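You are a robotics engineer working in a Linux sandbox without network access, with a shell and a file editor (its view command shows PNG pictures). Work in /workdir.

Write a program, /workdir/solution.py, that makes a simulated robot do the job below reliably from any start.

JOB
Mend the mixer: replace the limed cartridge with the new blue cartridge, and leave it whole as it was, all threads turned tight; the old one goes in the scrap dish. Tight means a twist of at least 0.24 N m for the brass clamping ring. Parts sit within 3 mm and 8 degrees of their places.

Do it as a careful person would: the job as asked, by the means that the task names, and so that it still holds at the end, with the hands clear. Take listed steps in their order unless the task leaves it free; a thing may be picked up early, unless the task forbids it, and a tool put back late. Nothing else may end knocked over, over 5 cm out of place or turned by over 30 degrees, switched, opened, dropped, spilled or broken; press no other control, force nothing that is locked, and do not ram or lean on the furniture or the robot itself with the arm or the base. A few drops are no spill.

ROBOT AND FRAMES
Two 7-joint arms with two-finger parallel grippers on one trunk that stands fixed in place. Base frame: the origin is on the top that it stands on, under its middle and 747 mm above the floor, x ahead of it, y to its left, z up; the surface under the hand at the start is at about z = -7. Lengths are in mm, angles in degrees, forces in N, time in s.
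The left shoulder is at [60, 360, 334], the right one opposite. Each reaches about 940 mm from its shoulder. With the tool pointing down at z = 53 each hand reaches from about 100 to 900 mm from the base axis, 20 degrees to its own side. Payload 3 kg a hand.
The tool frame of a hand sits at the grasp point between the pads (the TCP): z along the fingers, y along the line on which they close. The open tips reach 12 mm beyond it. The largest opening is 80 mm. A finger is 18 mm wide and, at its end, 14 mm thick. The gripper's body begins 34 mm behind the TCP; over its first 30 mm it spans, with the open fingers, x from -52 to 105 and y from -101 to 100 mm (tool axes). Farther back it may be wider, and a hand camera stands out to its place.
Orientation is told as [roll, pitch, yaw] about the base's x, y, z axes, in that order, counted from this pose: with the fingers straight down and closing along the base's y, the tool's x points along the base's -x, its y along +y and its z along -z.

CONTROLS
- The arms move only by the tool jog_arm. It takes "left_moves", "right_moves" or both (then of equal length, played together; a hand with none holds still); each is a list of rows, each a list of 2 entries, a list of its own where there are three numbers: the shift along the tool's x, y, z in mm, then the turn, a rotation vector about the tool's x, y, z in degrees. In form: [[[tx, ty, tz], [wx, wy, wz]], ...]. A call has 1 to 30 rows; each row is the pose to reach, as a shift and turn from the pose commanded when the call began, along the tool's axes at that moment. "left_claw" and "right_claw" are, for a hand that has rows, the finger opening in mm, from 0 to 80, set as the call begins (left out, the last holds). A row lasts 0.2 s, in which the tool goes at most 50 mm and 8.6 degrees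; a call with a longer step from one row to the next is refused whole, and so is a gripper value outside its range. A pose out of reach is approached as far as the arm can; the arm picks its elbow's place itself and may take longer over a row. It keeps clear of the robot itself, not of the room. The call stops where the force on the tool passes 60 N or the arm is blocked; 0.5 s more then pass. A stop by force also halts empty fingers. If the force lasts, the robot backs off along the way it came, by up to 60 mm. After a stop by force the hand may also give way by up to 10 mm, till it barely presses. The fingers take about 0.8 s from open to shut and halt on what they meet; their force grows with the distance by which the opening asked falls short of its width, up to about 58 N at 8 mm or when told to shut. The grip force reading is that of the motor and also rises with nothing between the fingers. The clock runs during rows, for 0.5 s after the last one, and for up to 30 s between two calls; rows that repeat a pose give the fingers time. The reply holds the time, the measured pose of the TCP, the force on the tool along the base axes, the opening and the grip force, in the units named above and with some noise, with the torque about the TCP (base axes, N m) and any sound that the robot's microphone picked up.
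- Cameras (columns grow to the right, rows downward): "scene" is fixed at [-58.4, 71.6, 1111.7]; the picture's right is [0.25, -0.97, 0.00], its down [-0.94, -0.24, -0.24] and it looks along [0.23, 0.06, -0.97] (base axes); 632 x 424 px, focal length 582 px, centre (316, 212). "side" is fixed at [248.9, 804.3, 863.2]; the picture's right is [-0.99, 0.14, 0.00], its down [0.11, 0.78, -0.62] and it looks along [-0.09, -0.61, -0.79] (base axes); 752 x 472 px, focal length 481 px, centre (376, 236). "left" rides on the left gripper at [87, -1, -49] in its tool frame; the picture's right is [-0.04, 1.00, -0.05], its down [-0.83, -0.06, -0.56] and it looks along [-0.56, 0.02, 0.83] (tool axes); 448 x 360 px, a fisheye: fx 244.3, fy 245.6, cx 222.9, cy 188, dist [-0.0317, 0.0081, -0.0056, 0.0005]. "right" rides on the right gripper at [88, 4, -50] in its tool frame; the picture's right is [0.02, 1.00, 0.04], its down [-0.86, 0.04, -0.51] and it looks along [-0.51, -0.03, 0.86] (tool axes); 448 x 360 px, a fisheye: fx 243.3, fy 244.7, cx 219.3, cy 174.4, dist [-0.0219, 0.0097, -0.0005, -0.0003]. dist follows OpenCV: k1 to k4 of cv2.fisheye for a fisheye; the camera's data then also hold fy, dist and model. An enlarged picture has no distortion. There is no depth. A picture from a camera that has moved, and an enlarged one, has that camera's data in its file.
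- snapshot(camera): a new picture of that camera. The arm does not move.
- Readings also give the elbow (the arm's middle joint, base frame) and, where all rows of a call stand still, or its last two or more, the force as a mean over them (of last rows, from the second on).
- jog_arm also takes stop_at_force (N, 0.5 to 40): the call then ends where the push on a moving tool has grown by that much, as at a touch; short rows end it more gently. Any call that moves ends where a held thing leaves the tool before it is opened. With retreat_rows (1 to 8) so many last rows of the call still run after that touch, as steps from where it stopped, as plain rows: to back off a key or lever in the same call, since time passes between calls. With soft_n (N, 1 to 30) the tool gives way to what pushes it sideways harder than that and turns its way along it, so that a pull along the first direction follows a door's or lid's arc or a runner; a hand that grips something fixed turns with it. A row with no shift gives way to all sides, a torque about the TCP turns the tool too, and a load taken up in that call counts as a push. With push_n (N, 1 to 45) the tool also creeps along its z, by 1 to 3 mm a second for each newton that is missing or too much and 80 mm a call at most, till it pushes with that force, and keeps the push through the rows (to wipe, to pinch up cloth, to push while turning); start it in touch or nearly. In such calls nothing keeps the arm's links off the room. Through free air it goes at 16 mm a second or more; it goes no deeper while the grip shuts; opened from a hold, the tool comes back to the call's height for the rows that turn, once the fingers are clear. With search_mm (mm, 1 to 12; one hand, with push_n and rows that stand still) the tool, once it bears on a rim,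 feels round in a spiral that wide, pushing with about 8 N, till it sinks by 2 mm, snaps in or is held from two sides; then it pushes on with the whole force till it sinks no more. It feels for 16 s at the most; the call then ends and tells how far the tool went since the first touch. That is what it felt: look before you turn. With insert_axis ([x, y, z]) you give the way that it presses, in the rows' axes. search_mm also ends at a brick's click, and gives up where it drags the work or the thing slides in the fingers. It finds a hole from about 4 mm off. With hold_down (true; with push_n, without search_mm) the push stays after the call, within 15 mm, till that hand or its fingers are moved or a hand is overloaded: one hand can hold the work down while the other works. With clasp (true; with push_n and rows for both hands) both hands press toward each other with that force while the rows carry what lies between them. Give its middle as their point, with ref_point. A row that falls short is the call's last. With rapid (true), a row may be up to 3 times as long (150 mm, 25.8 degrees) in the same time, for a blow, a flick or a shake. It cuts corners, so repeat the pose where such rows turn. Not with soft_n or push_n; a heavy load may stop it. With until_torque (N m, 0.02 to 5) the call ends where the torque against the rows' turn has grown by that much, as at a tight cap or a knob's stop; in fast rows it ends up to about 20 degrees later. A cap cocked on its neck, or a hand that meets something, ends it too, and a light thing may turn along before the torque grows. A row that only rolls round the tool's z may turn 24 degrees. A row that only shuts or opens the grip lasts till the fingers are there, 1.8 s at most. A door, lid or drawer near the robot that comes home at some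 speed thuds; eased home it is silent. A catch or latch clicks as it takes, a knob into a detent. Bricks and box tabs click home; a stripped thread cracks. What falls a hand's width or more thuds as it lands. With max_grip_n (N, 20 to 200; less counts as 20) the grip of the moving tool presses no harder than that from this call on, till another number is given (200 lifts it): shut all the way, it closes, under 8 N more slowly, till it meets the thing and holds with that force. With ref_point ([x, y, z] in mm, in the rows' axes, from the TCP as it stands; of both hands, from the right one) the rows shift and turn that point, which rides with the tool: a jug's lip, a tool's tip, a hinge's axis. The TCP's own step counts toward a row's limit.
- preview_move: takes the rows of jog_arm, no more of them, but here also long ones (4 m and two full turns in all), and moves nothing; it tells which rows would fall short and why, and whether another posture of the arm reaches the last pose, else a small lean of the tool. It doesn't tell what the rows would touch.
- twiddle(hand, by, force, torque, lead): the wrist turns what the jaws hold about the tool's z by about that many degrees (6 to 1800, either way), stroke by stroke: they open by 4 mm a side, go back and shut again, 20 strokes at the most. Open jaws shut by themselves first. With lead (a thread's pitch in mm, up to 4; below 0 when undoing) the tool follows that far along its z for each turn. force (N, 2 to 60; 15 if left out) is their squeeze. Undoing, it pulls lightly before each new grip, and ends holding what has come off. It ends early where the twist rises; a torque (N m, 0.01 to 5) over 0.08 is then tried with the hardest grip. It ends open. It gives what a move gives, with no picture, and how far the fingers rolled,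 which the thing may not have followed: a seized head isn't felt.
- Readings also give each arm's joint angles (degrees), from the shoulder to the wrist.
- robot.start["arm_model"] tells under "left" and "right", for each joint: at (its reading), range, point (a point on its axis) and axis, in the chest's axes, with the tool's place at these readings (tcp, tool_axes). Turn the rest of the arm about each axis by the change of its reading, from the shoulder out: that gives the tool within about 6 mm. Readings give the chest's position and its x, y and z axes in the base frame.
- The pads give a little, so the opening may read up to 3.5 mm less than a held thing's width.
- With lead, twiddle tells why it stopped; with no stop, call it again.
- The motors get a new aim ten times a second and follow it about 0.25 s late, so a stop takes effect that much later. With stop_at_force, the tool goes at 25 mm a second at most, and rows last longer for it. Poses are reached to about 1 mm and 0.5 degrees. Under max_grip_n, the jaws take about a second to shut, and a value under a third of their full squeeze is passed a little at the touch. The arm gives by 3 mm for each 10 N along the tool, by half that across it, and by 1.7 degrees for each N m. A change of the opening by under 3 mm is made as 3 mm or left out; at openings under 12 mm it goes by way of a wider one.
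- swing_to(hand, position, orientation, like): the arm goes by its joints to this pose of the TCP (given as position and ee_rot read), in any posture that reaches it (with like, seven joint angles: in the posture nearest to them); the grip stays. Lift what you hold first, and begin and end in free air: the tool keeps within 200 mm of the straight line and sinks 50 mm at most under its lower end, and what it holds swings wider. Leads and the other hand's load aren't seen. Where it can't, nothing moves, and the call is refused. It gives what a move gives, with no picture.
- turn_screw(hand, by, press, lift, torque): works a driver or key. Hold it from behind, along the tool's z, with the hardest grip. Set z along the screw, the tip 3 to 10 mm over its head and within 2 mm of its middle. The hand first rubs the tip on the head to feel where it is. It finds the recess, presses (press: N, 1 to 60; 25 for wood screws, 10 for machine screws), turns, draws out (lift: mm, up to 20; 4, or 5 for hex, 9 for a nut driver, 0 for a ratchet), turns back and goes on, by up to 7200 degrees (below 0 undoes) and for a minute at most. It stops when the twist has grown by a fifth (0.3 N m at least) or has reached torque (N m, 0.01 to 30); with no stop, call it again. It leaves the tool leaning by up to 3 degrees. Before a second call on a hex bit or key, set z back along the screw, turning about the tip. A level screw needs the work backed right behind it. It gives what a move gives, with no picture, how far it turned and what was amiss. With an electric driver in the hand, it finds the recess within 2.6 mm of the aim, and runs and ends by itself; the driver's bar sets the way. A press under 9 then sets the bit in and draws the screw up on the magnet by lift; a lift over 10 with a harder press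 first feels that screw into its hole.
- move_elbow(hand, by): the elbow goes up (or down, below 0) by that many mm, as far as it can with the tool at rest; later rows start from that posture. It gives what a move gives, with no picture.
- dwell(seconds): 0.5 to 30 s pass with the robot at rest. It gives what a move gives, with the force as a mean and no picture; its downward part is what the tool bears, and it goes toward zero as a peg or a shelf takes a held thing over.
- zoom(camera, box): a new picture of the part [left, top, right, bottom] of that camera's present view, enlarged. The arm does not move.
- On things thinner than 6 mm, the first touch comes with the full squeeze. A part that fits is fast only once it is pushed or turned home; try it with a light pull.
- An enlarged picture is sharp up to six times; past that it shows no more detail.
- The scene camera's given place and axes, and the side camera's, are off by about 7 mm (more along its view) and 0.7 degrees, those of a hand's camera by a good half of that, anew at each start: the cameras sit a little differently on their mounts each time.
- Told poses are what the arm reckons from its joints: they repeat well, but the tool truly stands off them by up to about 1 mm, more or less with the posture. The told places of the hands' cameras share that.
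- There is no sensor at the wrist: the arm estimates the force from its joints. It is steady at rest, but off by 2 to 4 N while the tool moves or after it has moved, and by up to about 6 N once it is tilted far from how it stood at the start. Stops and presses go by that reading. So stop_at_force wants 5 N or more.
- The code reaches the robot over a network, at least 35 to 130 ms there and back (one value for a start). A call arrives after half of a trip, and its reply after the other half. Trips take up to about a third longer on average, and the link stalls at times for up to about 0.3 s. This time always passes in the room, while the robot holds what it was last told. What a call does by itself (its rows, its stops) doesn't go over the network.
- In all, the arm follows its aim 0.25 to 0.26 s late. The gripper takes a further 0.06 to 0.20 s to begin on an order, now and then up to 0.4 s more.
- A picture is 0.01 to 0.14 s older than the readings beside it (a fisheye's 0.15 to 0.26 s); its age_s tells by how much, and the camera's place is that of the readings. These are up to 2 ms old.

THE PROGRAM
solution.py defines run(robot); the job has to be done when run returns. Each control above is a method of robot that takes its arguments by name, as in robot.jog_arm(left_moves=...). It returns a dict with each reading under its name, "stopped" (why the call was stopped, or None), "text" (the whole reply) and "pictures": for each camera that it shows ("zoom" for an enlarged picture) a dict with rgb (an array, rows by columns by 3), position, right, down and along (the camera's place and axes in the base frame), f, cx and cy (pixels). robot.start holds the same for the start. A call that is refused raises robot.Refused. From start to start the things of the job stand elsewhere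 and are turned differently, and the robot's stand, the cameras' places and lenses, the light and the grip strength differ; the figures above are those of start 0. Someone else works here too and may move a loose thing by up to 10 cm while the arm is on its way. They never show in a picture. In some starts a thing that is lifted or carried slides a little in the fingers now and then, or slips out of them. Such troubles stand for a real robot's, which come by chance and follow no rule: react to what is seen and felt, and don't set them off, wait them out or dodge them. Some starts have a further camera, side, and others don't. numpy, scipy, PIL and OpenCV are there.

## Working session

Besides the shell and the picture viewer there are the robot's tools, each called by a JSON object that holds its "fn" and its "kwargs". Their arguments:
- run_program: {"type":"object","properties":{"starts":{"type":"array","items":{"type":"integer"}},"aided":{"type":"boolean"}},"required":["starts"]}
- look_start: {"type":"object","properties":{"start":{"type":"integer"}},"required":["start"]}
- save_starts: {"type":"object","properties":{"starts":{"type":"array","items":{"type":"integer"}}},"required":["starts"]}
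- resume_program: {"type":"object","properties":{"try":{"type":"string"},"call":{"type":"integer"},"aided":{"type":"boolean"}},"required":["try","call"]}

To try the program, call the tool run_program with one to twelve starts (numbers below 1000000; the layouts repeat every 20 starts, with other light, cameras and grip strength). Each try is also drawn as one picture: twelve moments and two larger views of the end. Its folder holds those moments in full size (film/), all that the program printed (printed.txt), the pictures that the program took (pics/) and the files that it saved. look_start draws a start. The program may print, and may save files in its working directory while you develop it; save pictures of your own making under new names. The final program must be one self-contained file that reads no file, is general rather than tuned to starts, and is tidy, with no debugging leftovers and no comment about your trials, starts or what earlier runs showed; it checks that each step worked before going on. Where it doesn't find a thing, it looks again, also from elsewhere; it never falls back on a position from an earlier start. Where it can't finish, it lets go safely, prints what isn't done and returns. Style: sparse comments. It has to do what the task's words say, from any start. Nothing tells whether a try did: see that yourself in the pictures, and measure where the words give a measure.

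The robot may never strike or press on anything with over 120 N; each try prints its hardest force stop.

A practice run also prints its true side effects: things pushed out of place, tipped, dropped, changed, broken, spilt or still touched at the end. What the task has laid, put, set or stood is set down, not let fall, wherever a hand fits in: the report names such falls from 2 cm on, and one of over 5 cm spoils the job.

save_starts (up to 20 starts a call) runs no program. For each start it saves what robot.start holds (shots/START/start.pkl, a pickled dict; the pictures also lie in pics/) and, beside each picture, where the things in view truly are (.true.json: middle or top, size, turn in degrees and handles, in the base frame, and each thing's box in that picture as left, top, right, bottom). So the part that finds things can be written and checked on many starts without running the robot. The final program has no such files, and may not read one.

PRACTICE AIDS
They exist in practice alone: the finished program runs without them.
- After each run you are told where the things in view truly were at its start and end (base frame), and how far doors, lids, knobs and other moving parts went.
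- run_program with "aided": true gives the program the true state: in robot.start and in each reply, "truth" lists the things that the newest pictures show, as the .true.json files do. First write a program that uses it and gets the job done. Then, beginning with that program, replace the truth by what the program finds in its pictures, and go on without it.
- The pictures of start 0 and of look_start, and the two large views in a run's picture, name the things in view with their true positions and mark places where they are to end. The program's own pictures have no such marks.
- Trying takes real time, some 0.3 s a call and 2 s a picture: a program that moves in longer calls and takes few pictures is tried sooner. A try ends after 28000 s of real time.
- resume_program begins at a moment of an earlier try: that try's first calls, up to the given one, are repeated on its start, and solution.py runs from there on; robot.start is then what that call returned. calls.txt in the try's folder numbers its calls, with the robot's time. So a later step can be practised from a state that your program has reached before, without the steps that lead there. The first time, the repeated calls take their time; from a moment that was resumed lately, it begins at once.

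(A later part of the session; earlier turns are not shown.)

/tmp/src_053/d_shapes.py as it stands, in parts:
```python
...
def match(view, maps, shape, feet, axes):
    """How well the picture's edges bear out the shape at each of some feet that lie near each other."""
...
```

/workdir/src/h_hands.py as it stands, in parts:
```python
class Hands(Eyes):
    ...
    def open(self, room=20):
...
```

View /tmp/b.png

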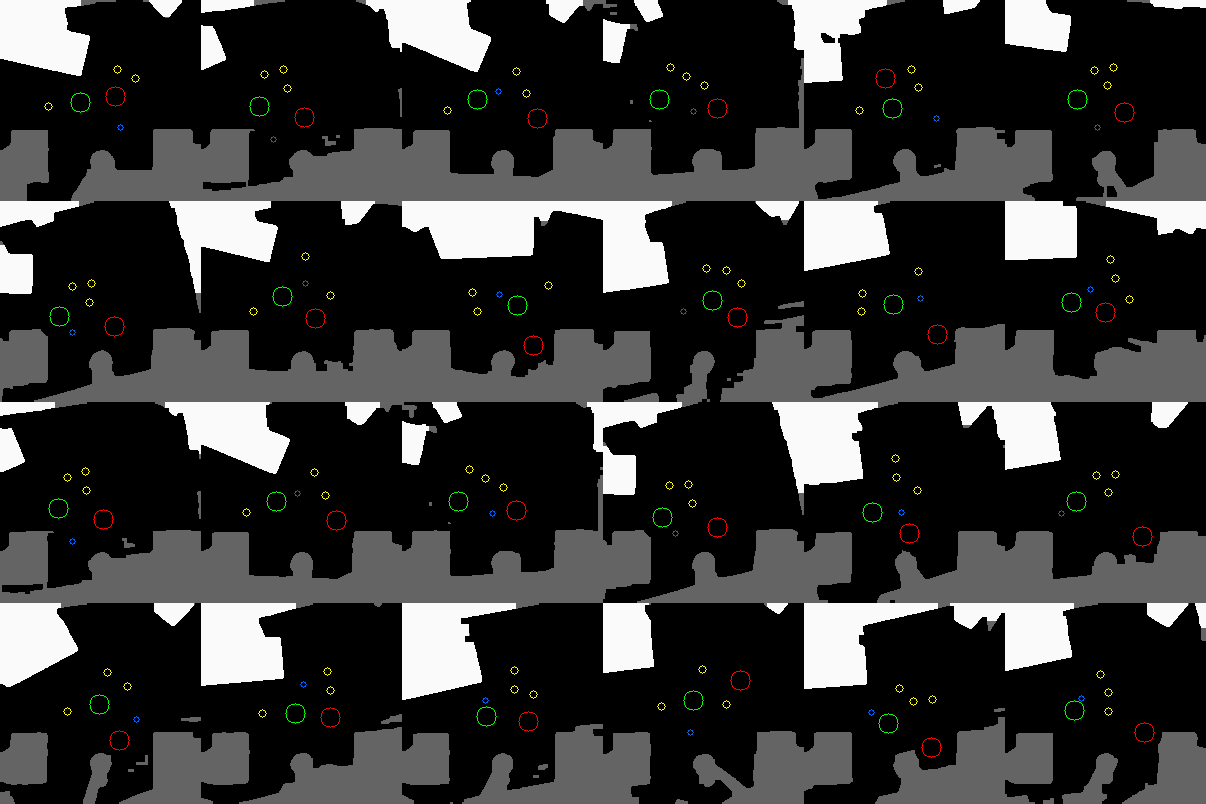

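{"fn": "run_program", "kwargs": {"starts": [62,63,64,65,66,67,68,69,70,71,72,73], "aided": true}}

```text
start 62: the program ran to its end; ended at 1452 s after 789 calls; force stops 0; side effects: none; picture: runs/054_start62/film.png
truly, at the start (base frame, mm): blue cartridge middle [105.0, 138.0, 28.0], turned -75.0 degrees; chrome shroud middle [265.0, 206.0, 111.0], turned -82.0 degrees; mixer lever middle [232.0, 201.0, 145.0], turned -82.0 degrees; scrap dish top [211.0, -18.0, -6.0], turned -132.0 degrees; basin mixer leaflet middle [512.0, 592.0, 114.0], turned -67.0 degrees
truly, at the end (base frame, mm): blue cartridge middle [264.0, 206.0, 111.0], turned -85.0 degrees; brass clamping ring middle [265.0, 206.0, 108.0], turned -46.0 degrees; chrome shroud middle [265.0, 206.0, 111.0], turned -90.0 degrees; mixer lever middle [326.0, 28.0, 4.0], turned -62.0 degrees; limed cartridge middle [189.0, -54.0, 32.0], turned -78.0 degrees; scrap dish top [186.0, -88.0, -6.0], turned -102.0 degrees; basin mixer leaflet middle [512.0, 592.0, 114.0], turned -67.0 degrees
! DROP blue cartridge [236.9  79.7  98.1]
! put in the blue cartridge: the right hand was dropped: the held thing left the tool
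! put in the blue cartridge: the blue cartridge has moved
! DROP lever [349.9  89.7 197.3]
! put on the lever: the right hand was dropped: the held thing left the tool
! put on the lever: the lever is not to be found
! put on the lever: the lever is not to be found
! put on the lever: the lever is not to be found
TROUBLE Not done: put on the lever
calls 789 time 1452.2

start 63: the program ran to its end; ended at 376 s after 230 calls; force stops 0; side effects: mixer worn was dropped, not set down; picture: runs/054_start63/film.png
truly, at the start (base frame, mm): blue cartridge middle [342.0, 18.0, 32.0], turned -160.0 degrees; chrome shroud middle [302.0, 124.0, 106.0], turned -93.0 degrees; mixer lever middle [272.0, 126.0, 136.0], turned -93.0 degrees; scrap dish top [208.0, -175.0, 2.0], turned -99.0 degrees; basin mixer leaflet middle [605.0, 281.0, 127.0], turned -113.0 degrees
truly, at the end (base frame, mm): blue cartridge middle [342.0, 18.0, 32.0], turned -160.0 degrees; brass clamping ring middle [330.0, -120.0, 4.0], turned 176.0 degrees; chrome shroud middle [451.0, -70.0, 8.0], turned -90.0 degrees; mixer lever middle [220.0, 277.0, 10.0], turned -93.0 degrees; limed cartridge middle [297.0, 49.0, 22.0], turned -14.0 degrees; scrap dish top [208.0, -175.0, 2.0], turned -99.0 degrees
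! DROP limed cartridge [270.6 -26.9 185.7]
! put the limed cartridge in the scrap dish: the right hand was dropped: the held thing left the tool
! put the limed cartridge in the scrap dish: the hand cannot get at the limed cartridge
! put the limed cartridge in the scrap dish: the hand cannot get at the limed cartridge
! put the limed cartridge in the scrap dish: the hand cannot get at the limed cartridge
TROUBLE Not done: put the limed cartridge in the scrap dish
calls 230 time 376.4

start 64: the program ran to its end; ended at 465 s after 325 calls; force stops 0; side effects: none; picture: runs/054_start64/film.png
truly, at the start (base frame, mm): blue cartridge middle [244.0, 48.0, 34.0], turned 164.0 degrees; chrome shroud middle [304.0, 216.0, 115.0], turned -87.0 degrees; mixer lever middle [271.0, 214.0, 148.0], turned -87.0 degrees; scrap dish top [257.0, -73.0, 0.0], turned -105.0 degrees; basin mixer leaflet middle [621.0, 606.0, 128.0], turned -103.0 degrees
truly, at the end (base frame, mm): blue cartridge middle [384.0, 118.0, 10.0], turned -83.0 degrees; brass clamping ring middle [374.0, -5.0, 3.0], turned 174.0 degrees; chrome shroud middle [460.0, 165.0, 8.0], turned -90.0 degrees; mixer lever middle [388.0, 83.0, 9.0], turned -86.0 degrees; limed cartridge middle [255.0, -72.0, 38.0], turned -104.0 degrees; scrap dish top [257.0, -72.0, 0.0], turned -105.0 degrees
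! DROP blue cartridge [296.1 192.9 188.1]
! put in the blue cartridge: the right hand was dropped: the held thing left the tool
! put in the blue cartridge: the right hand cannot get to [309. 214. 108.]
! put in the blue cartridge: something is in the way of the blue cartridge
! put in the blue cartridge: something is in the way of the blue cartridge
TROUBLE Not done: put in the blue cartridge
calls 325 time 464.7

start 65: the program ran to its end; ended at 413 s after 242 calls; force stops 0; side effects: mixer worn was dropped, not set down; picture: runs/054_start65/film.png
truly, at the start (base frame, mm): blue cartridge middle [207.0, -163.0, 37.0], turned 34.0 degrees; chrome shroud middle [259.0, 57.0, 116.0], turned -77.0 degrees; mixer lever middle [228.0, 50.0, 148.0], turned -77.0 degrees; scrap dish top [406.0, 95.0, 4.0], turned -162.0 degrees; basin mixer leaflet middle [477.0, 521.0, 131.0], turned -86.0 degrees
truly, at the end (base frame, mm): blue cartridge middle [207.0, -163.0, 37.0], turned 34.0 degrees; brass clamping ring middle [456.0, -34.0, 6.0], turned 60.0 degrees; chrome shroud middle [234.0, 202.0, 12.0], turned -56.0 degrees; mixer lever middle [333.0, -76.0, 13.0], turned -78.0 degrees; limed cartridge middle [284.0, 109.0, 36.0], turned -165.0 degrees; scrap dish top [406.0, 95.0, 4.0], turned -162.0 degrees; basin mixer leaflet middle [477.0, 521.0, 131.0], turned -86.0 degrees
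! DROP shroud [249.3 224.4 156. ]
! take off the shroud: the right hand was dropped: the held thing left the tool
! DROP limed cartridge [339.   81.9 189.8]
! put the limed cartridge in the scrap dish: the right hand was dropped: the held thing left the tool
! put the limed cartridge in the scrap dish: the hand cannot get at the limed cartridge
! put the limed cartridge in the scrap dish: the hand cannot get at the limed cartridge
! put the limed cartridge in the scrap dish: the hand cannot get at the limed cartridge
TROUBLE Not done: put the limed cartridge in the scrap dish
calls 242 time 412.4

start 66: the program ran to its end; ended at 395 s after 228 calls; force stops 0; side effects: mixer worn was dropped, not set down; picture: runs/054_start66/film.png
truly, at the start (base frame, mm): blue cartridge middle [162.0, 38.0, 26.0], turned 75.0 degrees; chrome shroud middle [305.0, 139.0, 101.0], turned -95.0 degrees; mixer lever middle [274.0, 141.0, 131.0], turned -95.0 degrees; scrap dish top [238.0, -96.0, -4.0], turned -120.0 degrees; basin mixer leaflet middle [660.0, 383.0, 121.0], turned -98.0 degrees; red scrap dish middle [238.0, -96.0, 3.0], turned -120.0 degrees
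truly, at the end (base frame, mm): blue cartridge middle [162.0, 38.0, 26.0], turned 75.0 degrees; brass clamping ring middle [470.0, -51.0, -2.0], turned 149.0 degrees; chrome shroud middle [460.0, 45.0, 3.0], turned -120.0 degrees; mixer lever middle [351.0, -8.0, 4.0], turned -95.0 degrees; limed cartridge middle [474.0, 172.0, 3.0], turned -62.0 degrees; scrap dish top [238.0, -96.0, -4.0], turned -120.0 degrees
! DROP limed cartridge [292.1  71.4 178.5]
! put the limed cartridge in the scrap dish: the right hand was dropped: the held thing left the tool
! put the limed cartridge in the scrap dish: the hand cannot get at the limed cartridge
! put the limed cartridge in the scrap dish: the hand cannot get at the limed cartridge
! put the limed cartridge in the scrap dish: the hand cannot get at the limed cartridge
TROUBLE Not done: put the limed cartridge in the scrap dish
calls 228 time 394.8

start 67: the program ran to its end; ended at 506 s after 434 calls; force stops 0; side effects: none; picture: runs/054_start67/film.png
truly, at the start (base frame, mm): blue cartridge middle [142.0, 140.0, 26.0], turned -151.0 degrees; chrome shroud middle [222.0, 204.0, 104.0], turned -76.0 degrees; mixer lever middle [191.0, 196.0, 136.0], turned -76.0 degrees; scrap dish top [171.0, -70.0, -6.0], turned -42.0 degrees; basin mixer leaflet middle [440.0, 552.0, 123.0], turned -91.0 degrees
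truly, at the end (base frame, mm): blue cartridge middle [79.0, 37.0, 3.0], turned 124.0 degrees; brass clamping ring middle [450.0, 170.0, -3.0], turned 166.0 degrees; chrome shroud middle [365.0, 120.0, 2.0], turned -90.0 degrees; mixer lever middle [263.0, 48.0, 3.0], turned -76.0 degrees; limed cartridge middle [168.0, -72.0, 30.0], turned -74.0 degrees; scrap dish top [172.0, -70.0, -6.0], turned -42.0 degrees; basin mixer leaflet middle [440.0, 552.0, 123.0], turned -91.0 degrees
! put in the blue cartridge: the hand cannot get at the blue cartridge
! DROP blue cartridge [214.9 120.4  94.9]
! put in the blue cartridge: the right hand was dropped: the held thing left the tool
! put in the blue cartridge: the right hand was stopped in row 4 (right hand): the held thing left the tool; the commanded pose is now the measured one
! put in the blue cartridge: the right hand cannot get to [ 77. 121. 154.]
TROUBLE Not done: put in the blue cartridge
calls 434 time 506.4

start 68: the program ran to its end; ended at 823 s after 569 calls; force stops 0; side effects: none; picture: runs/054_start68/film.png
truly, at the start (base frame, mm): blue cartridge middle [389.0, -23.0, 33.0], turned 83.0 degrees; chrome shroud middle [323.0, 91.0, 119.0], turned -95.0 degrees; mixer lever middle [288.0, 94.0, 154.0], turned -95.0 degrees; scrap dish top [215.0, -73.0, -3.0], turned -43.0 degrees; basin mixer leaflet middle [632.0, 339.0, 121.0], turned -104.0 degrees
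truly, at the end (base frame, mm): blue cartridge middle [322.0, 91.0, 120.0], turned -95.0 degrees; chrome shroud middle [323.0, 91.0, 119.0], turned -90.0 degrees; mixer lever middle [331.0, 328.0, 7.0], turned -58.0 degrees; limed cartridge middle [214.0, -74.0, 37.0], turned -90.0 degrees; scrap dish top [215.0, -73.0, -3.0], turned -43.0 degrees
! DROP lever [302.7 148.  207.5]
! take off the lever: the right hand was dropped: the held thing left the tool
! DROP blue cartridge [364.6  26.6 194.8]
! put in the blue cartridge: the right hand was dropped: the held thing left the tool
! put on the lever: the hand cannot get at the lever
! put on the lever: the hand cannot get at the lever
! put on the lever: the hand cannot get at the lever
! put on the lever: the hand cannot get at the lever
TROUBLE Not done: put on the lever
calls 569 time 822.5

start 69: the program ran to its end; ended at 530 s after 308 calls; force stops 0; side effects: none; picture: runs/054_start69/film.png
truly, at the start (base frame, mm): blue cartridge middle [333.0, 15.0, 34.0], turned 160.0 degrees; chrome shroud middle [279.0, -79.0, 112.0], turned -102.0 degrees; mixer lever middle [248.0, -73.0, 144.0], turned -102.0 degrees; scrap dish top [76.0, -157.0, 1.0], turned -166.0 degrees; basin mixer leaflet middle [626.0, 85.0, 140.0], turned -87.0 degrees
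truly, at the end (base frame, mm): blue cartridge middle [406.0, 38.0, 9.0], turned 151.0 degrees; brass clamping ring middle [345.0, 145.0, 4.0], turned -18.0 degrees; chrome shroud middle [250.0, 120.0, 9.0], turned -60.0 degrees; mixer lever middle [349.0, -222.0, 10.0], turned -101.0 degrees; limed cartridge middle [77.0, -158.0, 38.0], turned 16.0 degrees; scrap dish top [76.0, -157.0, 1.0], turned -166.0 degrees
! DROP blue cartridge [283.5 -71.5 183.4]
! put in the blue cartridge: the right hand was dropped: the held thing left the tool
! put in the blue cartridge: something is in the way of the blue cartridge
! put in the blue cartridge: something is in the way of the blue cartridge
! put in the blue cartridge: something is in the way of the blue cartridge
TROUBLE Not done: put in the blue cartridge
calls 308 time 530.4

start 70: the program ran to its end; ended at 941 s after 551 calls; force stops 0; side effects: none; picture: runs/054_start70/film.png
truly, at the start (base frame, mm): blue cartridge middle [248.0, 99.0, 30.0], turned 16.0 degrees; chrome shroud middle [303.0, -49.0, 105.0], turned -75.0 degrees; mixer lever middle [274.0, -57.0, 135.0], turned -75.0 degrees; scrap dish top [216.0, -171.0, -1.0], turned -74.0 degrees
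truly, at the end (base frame, mm): blue cartridge middle [302.0, -49.0, 105.0], turned -75.0 degrees; brass clamping ring middle [303.0, -49.0, 102.0], turned 21.0 degrees; chrome shroud middle [303.0, -49.0, 105.0], turned -60.0 degrees; mixer lever middle [274.0, -56.0, 135.0], turned -76.0 degrees; limed cartridge middle [215.0, -171.0, 34.0], turned -14.0 degrees; scrap dish top [216.0, -171.0, -1.0], turned -74.0 degrees; basin mixer leaflet middle [461.0, 413.0, 139.0], turned -82.0 degrees
! DROP lever [355.3 -98.8 186.9]
! take off the lever: the right hand was dropped: the held thing left the tool
! DROP blue cartridge [293.7  -3.3 176.5]
! put in the blue cartridge: the right hand was dropped: the held thing left the tool
! put on the shroud: the shroud has moved
! put on the lever: the lever cannot be brought to its place
DONE
calls 551 time 940.5

start 71: the program ran to its end; ended at 1260 s after 649 calls; force stops 0; side effects: none; picture: runs/054_start71/film.png
truly, at the start (base frame, mm): blue cartridge middle [162.0, -99.0, 33.0], turned -84.0 degrees; chrome shroud middle [288.0, 96.0, 113.0], turned -89.0 degrees; mixer lever middle [255.0, 95.0, 145.0], turned -89.0 degrees; scrap dish top [319.0, -75.0, 0.0], turned -92.0 degrees; basin mixer leaflet middle [572.0, 296.0, 138.0], turned -103.0 degrees
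truly, at the end (base frame, mm): blue cartridge middle [286.0, 96.0, 113.0], turned -87.0 degrees; brass clamping ring middle [414.0, -153.0, 3.0], turned 36.0 degrees; chrome shroud middle [455.0, -80.0, 8.0], turned -120.0 degrees; mixer lever middle [232.0, 258.0, 9.0], turned -89.0 degrees; limed cartridge middle [322.0, -106.0, 37.0], turned -104.0 degrees; scrap dish top [324.0, -107.0, 0.0], turned -118.0 degrees
! DROP ring [368.  -14.1 270.4]
! unscrew the clamping ring: the right hand was dropped: the held thing left the tool
! unscrew the clamping ring: the ring is not to be found
! DROP blue cartridge [246.4  40.5 185.5]
! put in the blue cartridge: the right hand was dropped: the held thing left the tool
solution.py:475: RuntimeWarning: Mean of empty slice.
  return (maps[bins, v, u] * seen).mean(1)
  ret = um.true_divide(
! put in the blue cartridge: the blue cartridge cannot be brought to its place
! screw the clamping ring tight: the hand cannot get at the ring
! screw the clamping ring tight: the hand cannot get at the ring
! screw the clamping ring tight: the hand cannot get at the ring
! screw the clamping ring tight: the hand cannot get at the ring
TROUBLE Not done: screw the clamping ring tight
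calls 649 time 1260.3

start 72: the program ran to its end; ended at 734 s after 490 calls; force stops 0; side effects: mixer worn was dropped, not set down; picture: runs/054_start72/film.png
truly, at the start (base frame, mm): blue cartridge middle [313.0, -82.0, 25.0], turned -164.0 degrees; chrome shroud middle [284.0, 53.0, 101.0], turned -76.0 degrees; mixer lever middle [253.0, 46.0, 132.0], turned -76.0 degrees; scrap dish top [131.0, -165.0, -6.0], turned -118.0 degrees; basin mixer leaflet middle [594.0, 316.0, 132.0], turned -79.0 degrees
truly, at the end (base frame, mm): blue cartridge middle [282.0, 53.0, 101.0], turned -78.0 degrees; chrome shroud middle [284.0, 53.0, 101.0], turned -30.0 degrees; mixer lever middle [254.0, 46.0, 132.0], turned -76.0 degrees; limed cartridge middle [119.0, -166.0, 29.0], turned -46.0 degrees; scrap dish top [131.0, -165.0, -6.0], turned -118.0 degrees
! DROP limed cartridge [ 129.  -166.1  179.5]
! put the limed cartridge in the scrap dish: the right hand was dropped: the held thing left the tool
! DROP blue cartridge [311.3 -63.2 171.6]
! put in the blue cartridge: the right hand was dropped: the held thing left the tool
! put in the blue cartridge: the right hand cannot get to [ 238. -117.   61.]
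DONE
calls 490 time 733.7

start 73: the program ran to its end; ended at 452 s after 251 calls; force stops 0; side effects: mixer worn was dropped, not set down; picture: runs/054_start73/film.png
truly, at the start (base frame, mm): blue cartridge middle [358.0, 74.0, 37.0], turned 122.0 degrees; chrome shroud middle [294.0, 169.0, 121.0], turned -102.0 degrees; mixer lever middle [260.0, 177.0, 155.0], turned -102.0 degrees; scrap dish top [241.0, -4.0, 2.0], turned -136.0 degrees; basin mixer leaflet middle [615.0, 369.0, 138.0], turned -88.0 degrees
truly, at the end (base frame, mm): 
! DROP shroud [505.2 -26.  195.6]
! take off the shroud: the right hand was dropped: the held thing left the tool
! DROP limed cartridge [239.1  -6.2 190.1]
! put the limed cartridge in the scrap dish: the right hand was dropped: the held thing left the tool
! put the limed cartridge in the scrap dish: the hand cannot get at the limed cartridge
! put the limed cartridge in the scrap dish: the hand cannot get at the limed cartridge
! put the limed cartridge in the scrap dish: the hand cannot get at the limed cartridge
TROUBLE Not done: put the limed cartridge in the scrap dish
calls 251 time 451.9
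```

```bash
cd /workdir && cat > ev.py <<'E'
import sys,re
d=sys.argv[1]; n=int(sys.argv[2]) if len(sys.argv)>2 else 14; skip=int(sys.argv[3]) if len(sys.argv)>3 else 0
T={}; on=False; out=[]; pv=0
for i,l in enumerate(open('runs/%s/log.txt'%d),1):
    l=l.rstrip()
    m=re.match(r'\s+T (.*?) (\[.*?\]) y(\S+) t(\S+)',l)
    if m: T[m[1]]='%s y%s t%s'%(m[2].replace('.0',''),m[3].replace('.0',''),m[4])
    if 'fall short' in l: pv+=1
    if l.startswith('#### !'): on=True
    if on and l.startswith('####') and not re.match(r'#### +(hold|tq|still|dish|lug|touch|press|undone|loose|set -?[0-2]\.)',l):
        s=re.sub(r' +',' ',l[5:]).replace(' cartridge','').replace('the ','').replace('[ ','[').replace(' ]',']')
        if 'was dropped' in s: continue
        if s.startswith('!') and ':' in s: s='!'+s.split(':',1)[1]
        if s.startswith('locate'):
            s+=' T '+' '.join(v for k,v in T.items() if s.split()[1] in k)
        out.append('%d %s'%(i,s[:135])+(' (%d short)'%pv if pv else '')); pv=0
print('==',d); print('\n'.join(out[skip:skip+n]))
E
for s in 63 65 66 73 69; do python3 ev.py 054_start$s 8; done; python3 ev.py 054_start64 9;  python3 ev.py 054_start67 12
```

```text
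== 054_start63
211 ! DROP limed [270.6 -26.9 185.7] (1 short)
226 locate limed [301.3 -5.5 -2.5] [0. 0. 1.] [30.1 30.5 0.5] 0.18 T [297, 49, 22] y-14 t68 (3 short)
243 locate limed [290.7 17.8 8.3] [0.2 0.9 0.4] [19.4 53.8 11.2] 0.46 T [297, 49, 22] y-14 t68 (1 short)
248 ! hand cannot get at limed
261 locate limed [290.7 17.9 8.1] [0.2 0.9 0.4] [-0. 0.2 -0.2] 0.46 T [297, 49, 22] y-14 t68 (1 short)
266 ! hand cannot get at limed
279 locate limed [290.8 18. 7.9] [0.2 0.9 0.4] [0.1 0.1 -0.1] 0.45 T [297, 49, 22] y-14 t68 (1 short)
284 ! hand cannot get at limed
== 054_start65
103 ! DROP shroud [249.3 224.4 156.] (3 short)
122 locate shroud [234. 201.3 -0.8] [0. 0. 1.] [-15.3 -23.1 -0.6] 0.52 T [234, 202, 12] y-56 t0 (4 short)
126 plan ring 0 [455. -35. 16.3] [0. 0. -1.]
211 plan limed 0 [402.8 92.2 62.9] [0. 0. -1.]
231 ! DROP limed [339. 81.9 189.8]
244 locate limed [318.7 75.7 0.4] [0. 0. 1.] [-20. -6. 0.6] 0.19 T [284, 109, 36] y-165 t90 (1 short)
262 locate limed [294.8 73.7 37.] [-0.3 1. -0.] [-43.9 -8. 37.2] 0.43 T [284, 109, 36] y-165 t90 (2 short)
265 ! hand cannot get at limed
== 054_start66
198 ! DROP limed [292.1 71.4 178.5] (1 short)
210 locate limed [272.7 65. 18.] [0.9 -0. -0.3] [-19.7 -6.5 25.9] 0.21 T [474, 172, 3] y-62 t90
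230 locate limed [296.9 157. -7.8] [0. 0. 1.] [4.6 85.4 0.1] 0.19 T [474, 172, 3] y-62 t90 (1 short)
240 locate limed [503. 188.2 3.3] [-0.9 -0.5 -0.] [210.6 116.6 11.2] 0.48 T [474, 172, 3] y-62 t90
246 ! hand cannot get at limed
258 locate limed [502.9 188.4 3.9] [-0.9 -0.5 -0.] [-0. 0.2 0.6] 0.48 T [474, 172, 3] y-62 t90
263 ! hand cannot get at limed
275 locate limed [503. 188.4 3.6] [-0.9 -0.5 -0.] [0. 0. -0.3] 0.5 T [474, 172, 3] y-62 t90
== 054_start73
99 ! DROP shroud [505.2 -26. 195.6]
111 locate shroud [474.5 -4.7 -2.4] [0. 0. 1.] [-30.6 21.1 0.1] 0.09 T [462, 48, 25] y-159 t95
131 locate shroud [441.7 85. 22.6] [0. 0. -1.] [-63.4 110.8 25.1] 0.6 T [462, 48, 25] y-159 t95
135 plan ring 1 [505. -25. 14.9] [0. 0. -1.] (2 short)
201 plan limed 0 [240. -6. 63.3] [0. 0. -1.]
218 ! DROP limed [239.1 -6.2 190.1]
230 locate limed [264. 44.8 21.7] [-0.6 -0.8 -0.2] [24.5 51.1 24.3] 0.29 T [292, 170, 121] y-102 t0
254 locate limed [312.3 254.7 -1.2] [0. 0. 1.] [72.7 260.9 1.3] 0.16 T [292, 170, 121] y-102 t0 (4 short)
== 054_start69
322 ! DROP blue [283.5 -71.5 183.4] (9 short)
339 locate blue [295. -71.8 54.7] [-0.3 -0.1 0.9] [15.6 7.5 -31.7] 0.4 T [406, 38, 9] y151 t90 (2 short)
343 plan blue 0 [355. 50. 56.2] [0. 0. -1.] (1 short)
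347 ! something is in way of blue
364 locate blue [279. -79.3 110.8] [-0.1 0. -1.] [-16. -7.5 56.1] 0.72 T [406, 38, 9] y151 t90 (2 short)
366 plan blue 76 [337.5 39.9 13.1] [-1. 0. 0.1]
371 ! something is in way of blue
390 locate blue [279.5 -79.9 111.4] [0. -0. -1.] [0.5 -0.6 0.6] 0.75 T [406, 38, 9] y151 t90 (4 short)
== 054_start64
266 ! DROP blue [296.1 192.9 188.1] (2 short)
283 locate blue [298.4 216.7 125.2] [0.5 -0.1 -0.8] [-5.9 0.6 37.] 0.4 T [384, 118, 10] y-83 t90 (1 short)
285 plan blue 97 [250. 58. 20.2] [0.8 -0. -0.5]
290 ! right hand cannot get to [309. 214. 108.]
306 locate blue [302.8 216.7 113.9] [-0.2 0.1 -1.] [4.4 0. -11.3] 0.6 T [384, 118, 10] y-83 t90
374 plan blue 113 [239.8 47.2 9.3] [-0.9 0. 0.5] (66 short)
378 ! something is in way of blue
394 locate blue [303.3 216.2 111.8] [-0.2 -0.1 -1.] [0.5 -0.5 -2.1] 0.49 T [384, 118, 10] y-83 t90 (1 short)
396 plan blue 83 [239.9 47.5 12.6] [0.9 -0. 0.4]
== 054_start67
288 ! hand cannot get at blue (45 short)
304 locate blue [142.7 138.2 -9.6] [0. 0. 1.] [-0.1 -0.1 0.4] 0.6 T 
307 plan blue 112 [385. 25. 50.7] [0.6 -0.2 -0.8]
326 ! DROP blue [214.9 120.4 94.9]
341 locate blue [220.8 183.6 9.9] [0.2 -0.9 -0.3] [7.1 64.8 20.1] 0.21 T [78, 99, 1] y-51 t90
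370 locate blue [107. 120. 2.] [-0.8 -0.6 -0.] [-106.6 1.1 12.2] 0.53 T [78, 99, 1] y-51 t90 (8 short)
452 plan blue 141 [414.5 -26.1 17.5] [0.9 -0. 0.5] (80 short)
469 ! right hand was stopped in row 4 (right hand): held thing left tool; commanded pose is now measured one
490 locate blue [102.6 79.4 -10.3] [0. 0. 1.] [23.1 -18.7 -0.2] 0.14 T [79, 37, 3] y124 t90 (6 short)
516 ! right hand cannot get to [77. 121. 154.] (7 short)
521 TROUBLE Not done: put in blue
```

```bash
cd /workdir && wc -l src/*.py && cat src/a_geom.py src/b_arm.py
```

```text
  133 src/a_geom.py
  164 src/b_arm.py
   67 src/c_marks.py
  209 src/d_shapes.py
  121 src/e_bench.py
  141 src/f_scene.py
  167 src/g_eyes.py
  192 src/h_hands.py
  226 src/i_job.py
   55 src/z_dev.py
 1475 total
"""Replace the cartridge of a basin mixer. Lengths are in mm, angles in degrees, forces in N."""
import time
from collections import namedtuple
from contextlib import suppress
from dataclasses import dataclass
from itertools import chain, product

import cv2
import numpy as np
from scipy.optimize import least_squares
from scipy.spatial.distance import cdist
from scipy.spatial.transform import Rotation

UP = np.array([0.0, 0.0, 1.0])
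FINGERS_DOWN = np.diag([-1.0, 1.0, -1.0])
WRIST, PALM, TIPS = 207.0, 34.0, 12.0
HAND_CORNERS = np.array([(x, side * y, z) for side in (1, -1)
                         for x, y, z in ((-52, 20, -47), (-18, 101, -36), (18, 101, -36), (94, 25, -48), (108, 25, -70))])


class Trouble(Exception):
    """A step did not work."""


def wrap(angle):
    return (angle + 180.0) % 360.0 - 180.0


def length(v):
    return np.linalg.norm(v, axis=-1)


def unit(v):
    return v / (length(v)[..., None] + 1e-12)


def heading(v):
    return np.degrees(np.arctan2(v[1], v[0]))


def toward(angle):
    return np.array([np.cos(np.radians(angle)), np.sin(np.radians(angle)), 0.0])


def at_height(p, z):
    return np.array([p[0], p[1], z], float)


def turn(rotvec):
    return Rotation.from_rotvec(rotvec, degrees=True).as_matrix()


def rotvec_of(R):
    return Rotation.from_matrix(R).as_rotvec(degrees=True)


def swing(a, b):
    """The shortest rotation vector that takes direction a to direction b."""
    axis = np.cross(a, b)
    return unit(axis + [1e-9, 0, 0]) * np.degrees(np.arctan2(length(axis), a @ b))


def down(yaw, pitch=0.0, roll=0.0):
    """Tool axes; a positive pitch leans the hand away from its camera's side."""
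    return Rotation.from_euler('xyz', [roll, pitch, yaw], degrees=True).as_matrix() @ FINGERS_DOWN


def grid(centre, half, step):
    """Level square of points; x grows with the column, y with the row."""
    ticks = np.arange(-round(half / step), round(half / step) + 1) * step
    x, y = np.meshgrid(ticks, ticks)
    return np.stack([x, y, 0 * x], -1) + np.asarray(centre, float)


class View:
    """A picture with its camera."""

    def __init__(self, picture):
        self.lens = picture
        self.rgb = picture['rgb']
        self.eye = np.array(picture['position'], float)
        self.axes = np.array([picture['right'], picture['down'], picture['along']], float).T
        self.tool = None
        self.opening = None

    def mounted(self, mount):
        p, R = self.tool
        self.eye, self.axes = p + R @ mount[0], R @ mount[1]
        return self

    def project(self, points):
        lens = self.lens
        local = (np.asarray(points, float) - self.eye) @ self.axes
        xy, z = local[..., :2], local[..., 2]
        if lens.get('model') == 'fisheye':
            radius = length(xy) + 1e-9
            t = np.arctan2(radius, np.maximum(z, 1e-3))
            gain = t * np.polyval([*lens['dist'][::-1], 1.0], t * t) / radius
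        else:
            gain = 1.0 / np.maximum(z, 1e-3)
        return xy * gain[..., None] * [lens['f'], lens.get('fy', lens['f'])] + [lens['cx'], lens['cy']]

    def inside(self, uv):
        rows, columns = self.rgb.shape[:2]
        return (uv > 1).all(-1) & (uv < [columns - 2, rows - 2]).all(-1)

    def behind_hand(self, points):
        if self.tool is None:
            return np.zeros(points.shape[:-1], bool)
        p, R = self.tool
        eye, local = (self.eye - p) @ R, (points - p) @ R
        hidden = False
        for x in (32.0, 10.0, 0.0, -10.0):
            crossing = eye + (local - eye) * (eye[0] - x) / np.maximum(eye[0] - local[..., :1], 1e-3)
            out, z = np.abs(crossing[..., 1]) - self.opening / 2, crossing[..., 2]
            finger = (x < 20) & (z < TIPS + 1) & (out > -0.3) & (out < 20 - z / 2)
            hidden = hidden | (local[..., 0] < x) & (finger | (z < -PALM))
        return hidden

    def sample(self, points, image=None):
        """Picture values at a 2-D array of points, and which of these are in the picture."""
        uv = self.project(points).astype(np.float32)
        image = self.rgb.astype(np.float32) if image is None else image
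        return cv2.remap(image, uv, None, cv2.INTER_LINEAR, borderMode=cv2.BORDER_REPLICATE), self.inside(uv)

    def pixels_per_mm(self, point):
        a, b = self.project([point, point + self.axes[:, 0]])
        return float(length(a - b))

    def smoothed(self, point, mm):
        sigma = np.clip(mm * self.pixels_per_mm(point), 0.6, 12.0)
        return cv2.GaussianBlur(self.rgb.astype(np.float32), (0, 0), sigma)


class Arm:
    SETTLING = 0.4

    def __init__(self, robot, hand):
        self.robot, self.hand = robot, hand
        self.side = 1 if hand == 'left' else -1
        self.shoulder = at_height(robot.start['arm_model'][hand]['point'][0], 0.0)
        self.heard = ''
        self.read(robot.start)
        self.aim = self.p, self.R
        self.lens = robot.start['pictures'][hand]
        told = View(self.lens)
        self.told_mount = self.mount = (self.R.T @ (told.eye - self.p), self.R.T @ told.axes)

    def read(self, reply):
        self.reply = reply
        self.p = np.array(reply[self.hand + '_position'], float)
        roll, pitch, yaw = reply[self.hand + '_ee_rot']
        self.R = down(yaw, pitch, roll)
        self.force = np.array(reply[self.hand + '_force'], float)
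        self.width = reply[self.hand + '_grip_width']
        self.torque = reply[self.hand + '_wrist_torque'][2]
        self.elbow = np.array(reply[self.hand + '_elbow'], float)
        self.stopped = reply['stopped']
        self.heard += str(reply.get('heard', ''))

    def rows(self, poses):
        p0, R0 = self.aim
        return {self.hand + '_moves': [[(R0.T @ (p - p0)).tolist(), rotvec_of(R0.T @ R).tolist()] for p, R in poses]}

    def follow(self, poses, claw=None, **options):
        """Passes through the poses; False if the arm was stopped on the way."""
        if claw is not None:
            options[self.hand + '_claw'] = float(np.clip(claw, 0, 80))
        for first in range(0, len(poses), 30):
            chunk = poses[first:first + 30]
            self.read(self.robot.jog_arm(**self.rows(chunk), **options))
            self.aim = (self.p, self.R) if self.stopped or 'push_n' in options else chunk[-1]
            if self.stopped:
                return False
        return True

    def wait(self, rows=1, claw=None, **options):
        self.follow([self.aim] * rows, claw, **options)

    def shift(self, by, step=25.0, claw=None, **options):
        (p, R), count = self.aim, max(1, int(np.ceil(length(by) / step)))
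        return self.follow([(p + by * k / count, R) for k in range(1, count + 1)], claw, **options)

    def rock(self, p, R, sway):
        self.follow([(p + side * sway * R[:, 1], R) for side in ((0, 1, 1, 0, -1, -1, 0) if sway else (0,))])

    def twist(self, angle, rise=0.0, step=20.0, **options):
        """Turns clockwise about the upright through the TCP."""
        (p, R), count = self.aim, max(1, int(np.ceil(abs(angle) / step)))
        shares = np.arange(1, count + 1) / count
        return self.follow([(p + rise * k * UP, turn(-angle * k * UP) @ R) for k in shares], **options)

    def polar(self, p, R):
        """A pose as bearing and distance from the shoulder, height, wrist angle from mid-range, and lean."""
        lean = swing(-UP, R[:, 2])
        yaw = heading(-(turn(-lean) @ R)[:, 0])
        out = p - self.shoulder
        return np.array([heading(out), length(out[:2]), p[2], wrap(yaw - self.mid_yaw(p)), *lean[:2]])

    def pose_of(self, polar):
        p = self.shoulder + polar[1] * toward(polar[0]) + polar[2] * UP
        return p, turn([*polar[4:], 0.0]) @ down(polar[3] + self.mid_yaw(p))

    def mid_yaw(self, p):
        return heading(p - self.shoulder) - 45.0 * self.side

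    def route(self, p, R, over=None, step=40.0, start=None):
        """Poses round the shoulder that keep the wrist in range, by way of the height over."""
        corners = [self.polar(*(start or self.aim)), self.polar(p, R)]
        if over is not None:
            raised = [np.r_[c[:2], max(c[2], over), c[3:]] for c in corners]
            corners = [corners[0], *raised, corners[1]]
        poses = []
        for a, b in zip(corners, corners[1:]):
            d = b - a
            way = length([np.radians(d[0]) * max(a[1], b[1]), d[1], d[2]])
            angle = length([d[0] + d[3], 1.3 * d[4], 1.3 * d[5]])
            count = int(np.ceil(max(way / step, angle / 7.5)))
            poses += [self.pose_of(a + d * k / count) for k in range(1, count + 1)]
        return poses + [(p, R)]

    def reaches(self, *stops, over=220):
        if any(abs(self.polar(*stop)[3]) > 148 for stop in stops):
            return False
        legs = [self.route(*stop, over, start=start) for start, stop in zip((self.aim, *stops), stops)]
        poses = [pose for leg in legs for pose in leg[::-int(np.ceil(len(leg) / 15))][::-1]]
        try:
            return 'fall short' not in self.robot.preview_move(**self.rows(poses))['text']
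        except self.robot.Refused:
            return False

    def touches(self, p, R, force, step):
        """Moves on till something stops the hand twice in the same place."""
        for k in range(5):
            before = self.p
            if self.follow(self.route(p, R, step=step), stop_at_force=force):
                return False
            if k and length(self.p - before) < 0.8 or 'left the tool' in self.stopped:
                break
            step = min(step, 2.0)
        return True

    def miss(self, p, R):
        return max(length(p - self.p), length(rotvec_of(self.R.T @ R)))

    def go(self, p, R=None, over=None, claw=None, step=40.0, within=3.0):
        """A move through free air."""
        R = self.aim[1] if R is None else R
        for _ in range(2):
            if not self.follow(self.route(p, R, over, step), claw):
                raise Trouble(f'the {self.hand} hand was {self.stopped}')
            if self.miss(p, R) < 3:
                break
            self.aim, over = (self.p, self.R), None
        else:
            raise Trouble(f'the {self.hand} hand cannot get to {np.round(p)}')
        for _ in range(4):
            if self.miss(p, R) < within:
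                break
            self.follow([(p + 0.5 * (p - self.p), turn(0.5 * rotvec_of(R @ self.R.T)) @ R)])
            self.aim = p, R

    def relax(self):
        """Brings the elbow upright again if it has wandered to one side."""
        out = unit((self.p - WRIST * self.R[:, 2] - self.shoulder) * [1, 1, 0])
        if abs(np.cross(out, self.elbow - self.shoulder)[2]) > 70:
            self.shift(max(0, 360 - self.p[2]) * UP, 35)
            with suppress(self.robot.Refused):
                self.read(self.robot.swing_to(hand=self.hand, position=[380, 100 * self.side, 380], orientation=[0, 0, -84 * self.side],
                                              like=[-39 * self.side, -25, 0, 137, 0, 70, 45 * self.side]))
            self.aim = self.p, self.R

    def view_of(self, picture):
        view = View(picture)
        R = view.axes @ self.told_mount[1].T
        view.tool, view.opening = (view.eye - R @ self.told_mount[0], R), self.width
        return view.mounted(self.mount)

    def snapshot(self):
        time.sleep(self.SETTLING)
        return self.view_of(self.robot.snapshot(camera=self.hand)['pictures'][self.hand])

    def look(self, point, size):
        time.sleep(self.SETTLING)
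        camera = View(self.lens)
        camera.tool = self.p, self.R
        return self.view_of(enlarge(self.robot, self.hand, camera.mounted(self.mount), point, size))


def enlarge(robot, name, camera, point, size):
    """An enlarged picture, about size mm wide, round a point."""
    rows, columns = camera.rgb.shape[:2]
    half = np.clip(camera.lens['f'] * np.arctan(size / 2 / length(point - camera.eye)), 16, rows / 2)
    u, v = np.clip(camera.project(point), half, [columns - half, rows - half])
    box = [float(edge) for edge in (u - half, v - half, u + half, v + half)]
    return robot.zoom(camera=name, box=box)['pictures']['zoom']
```

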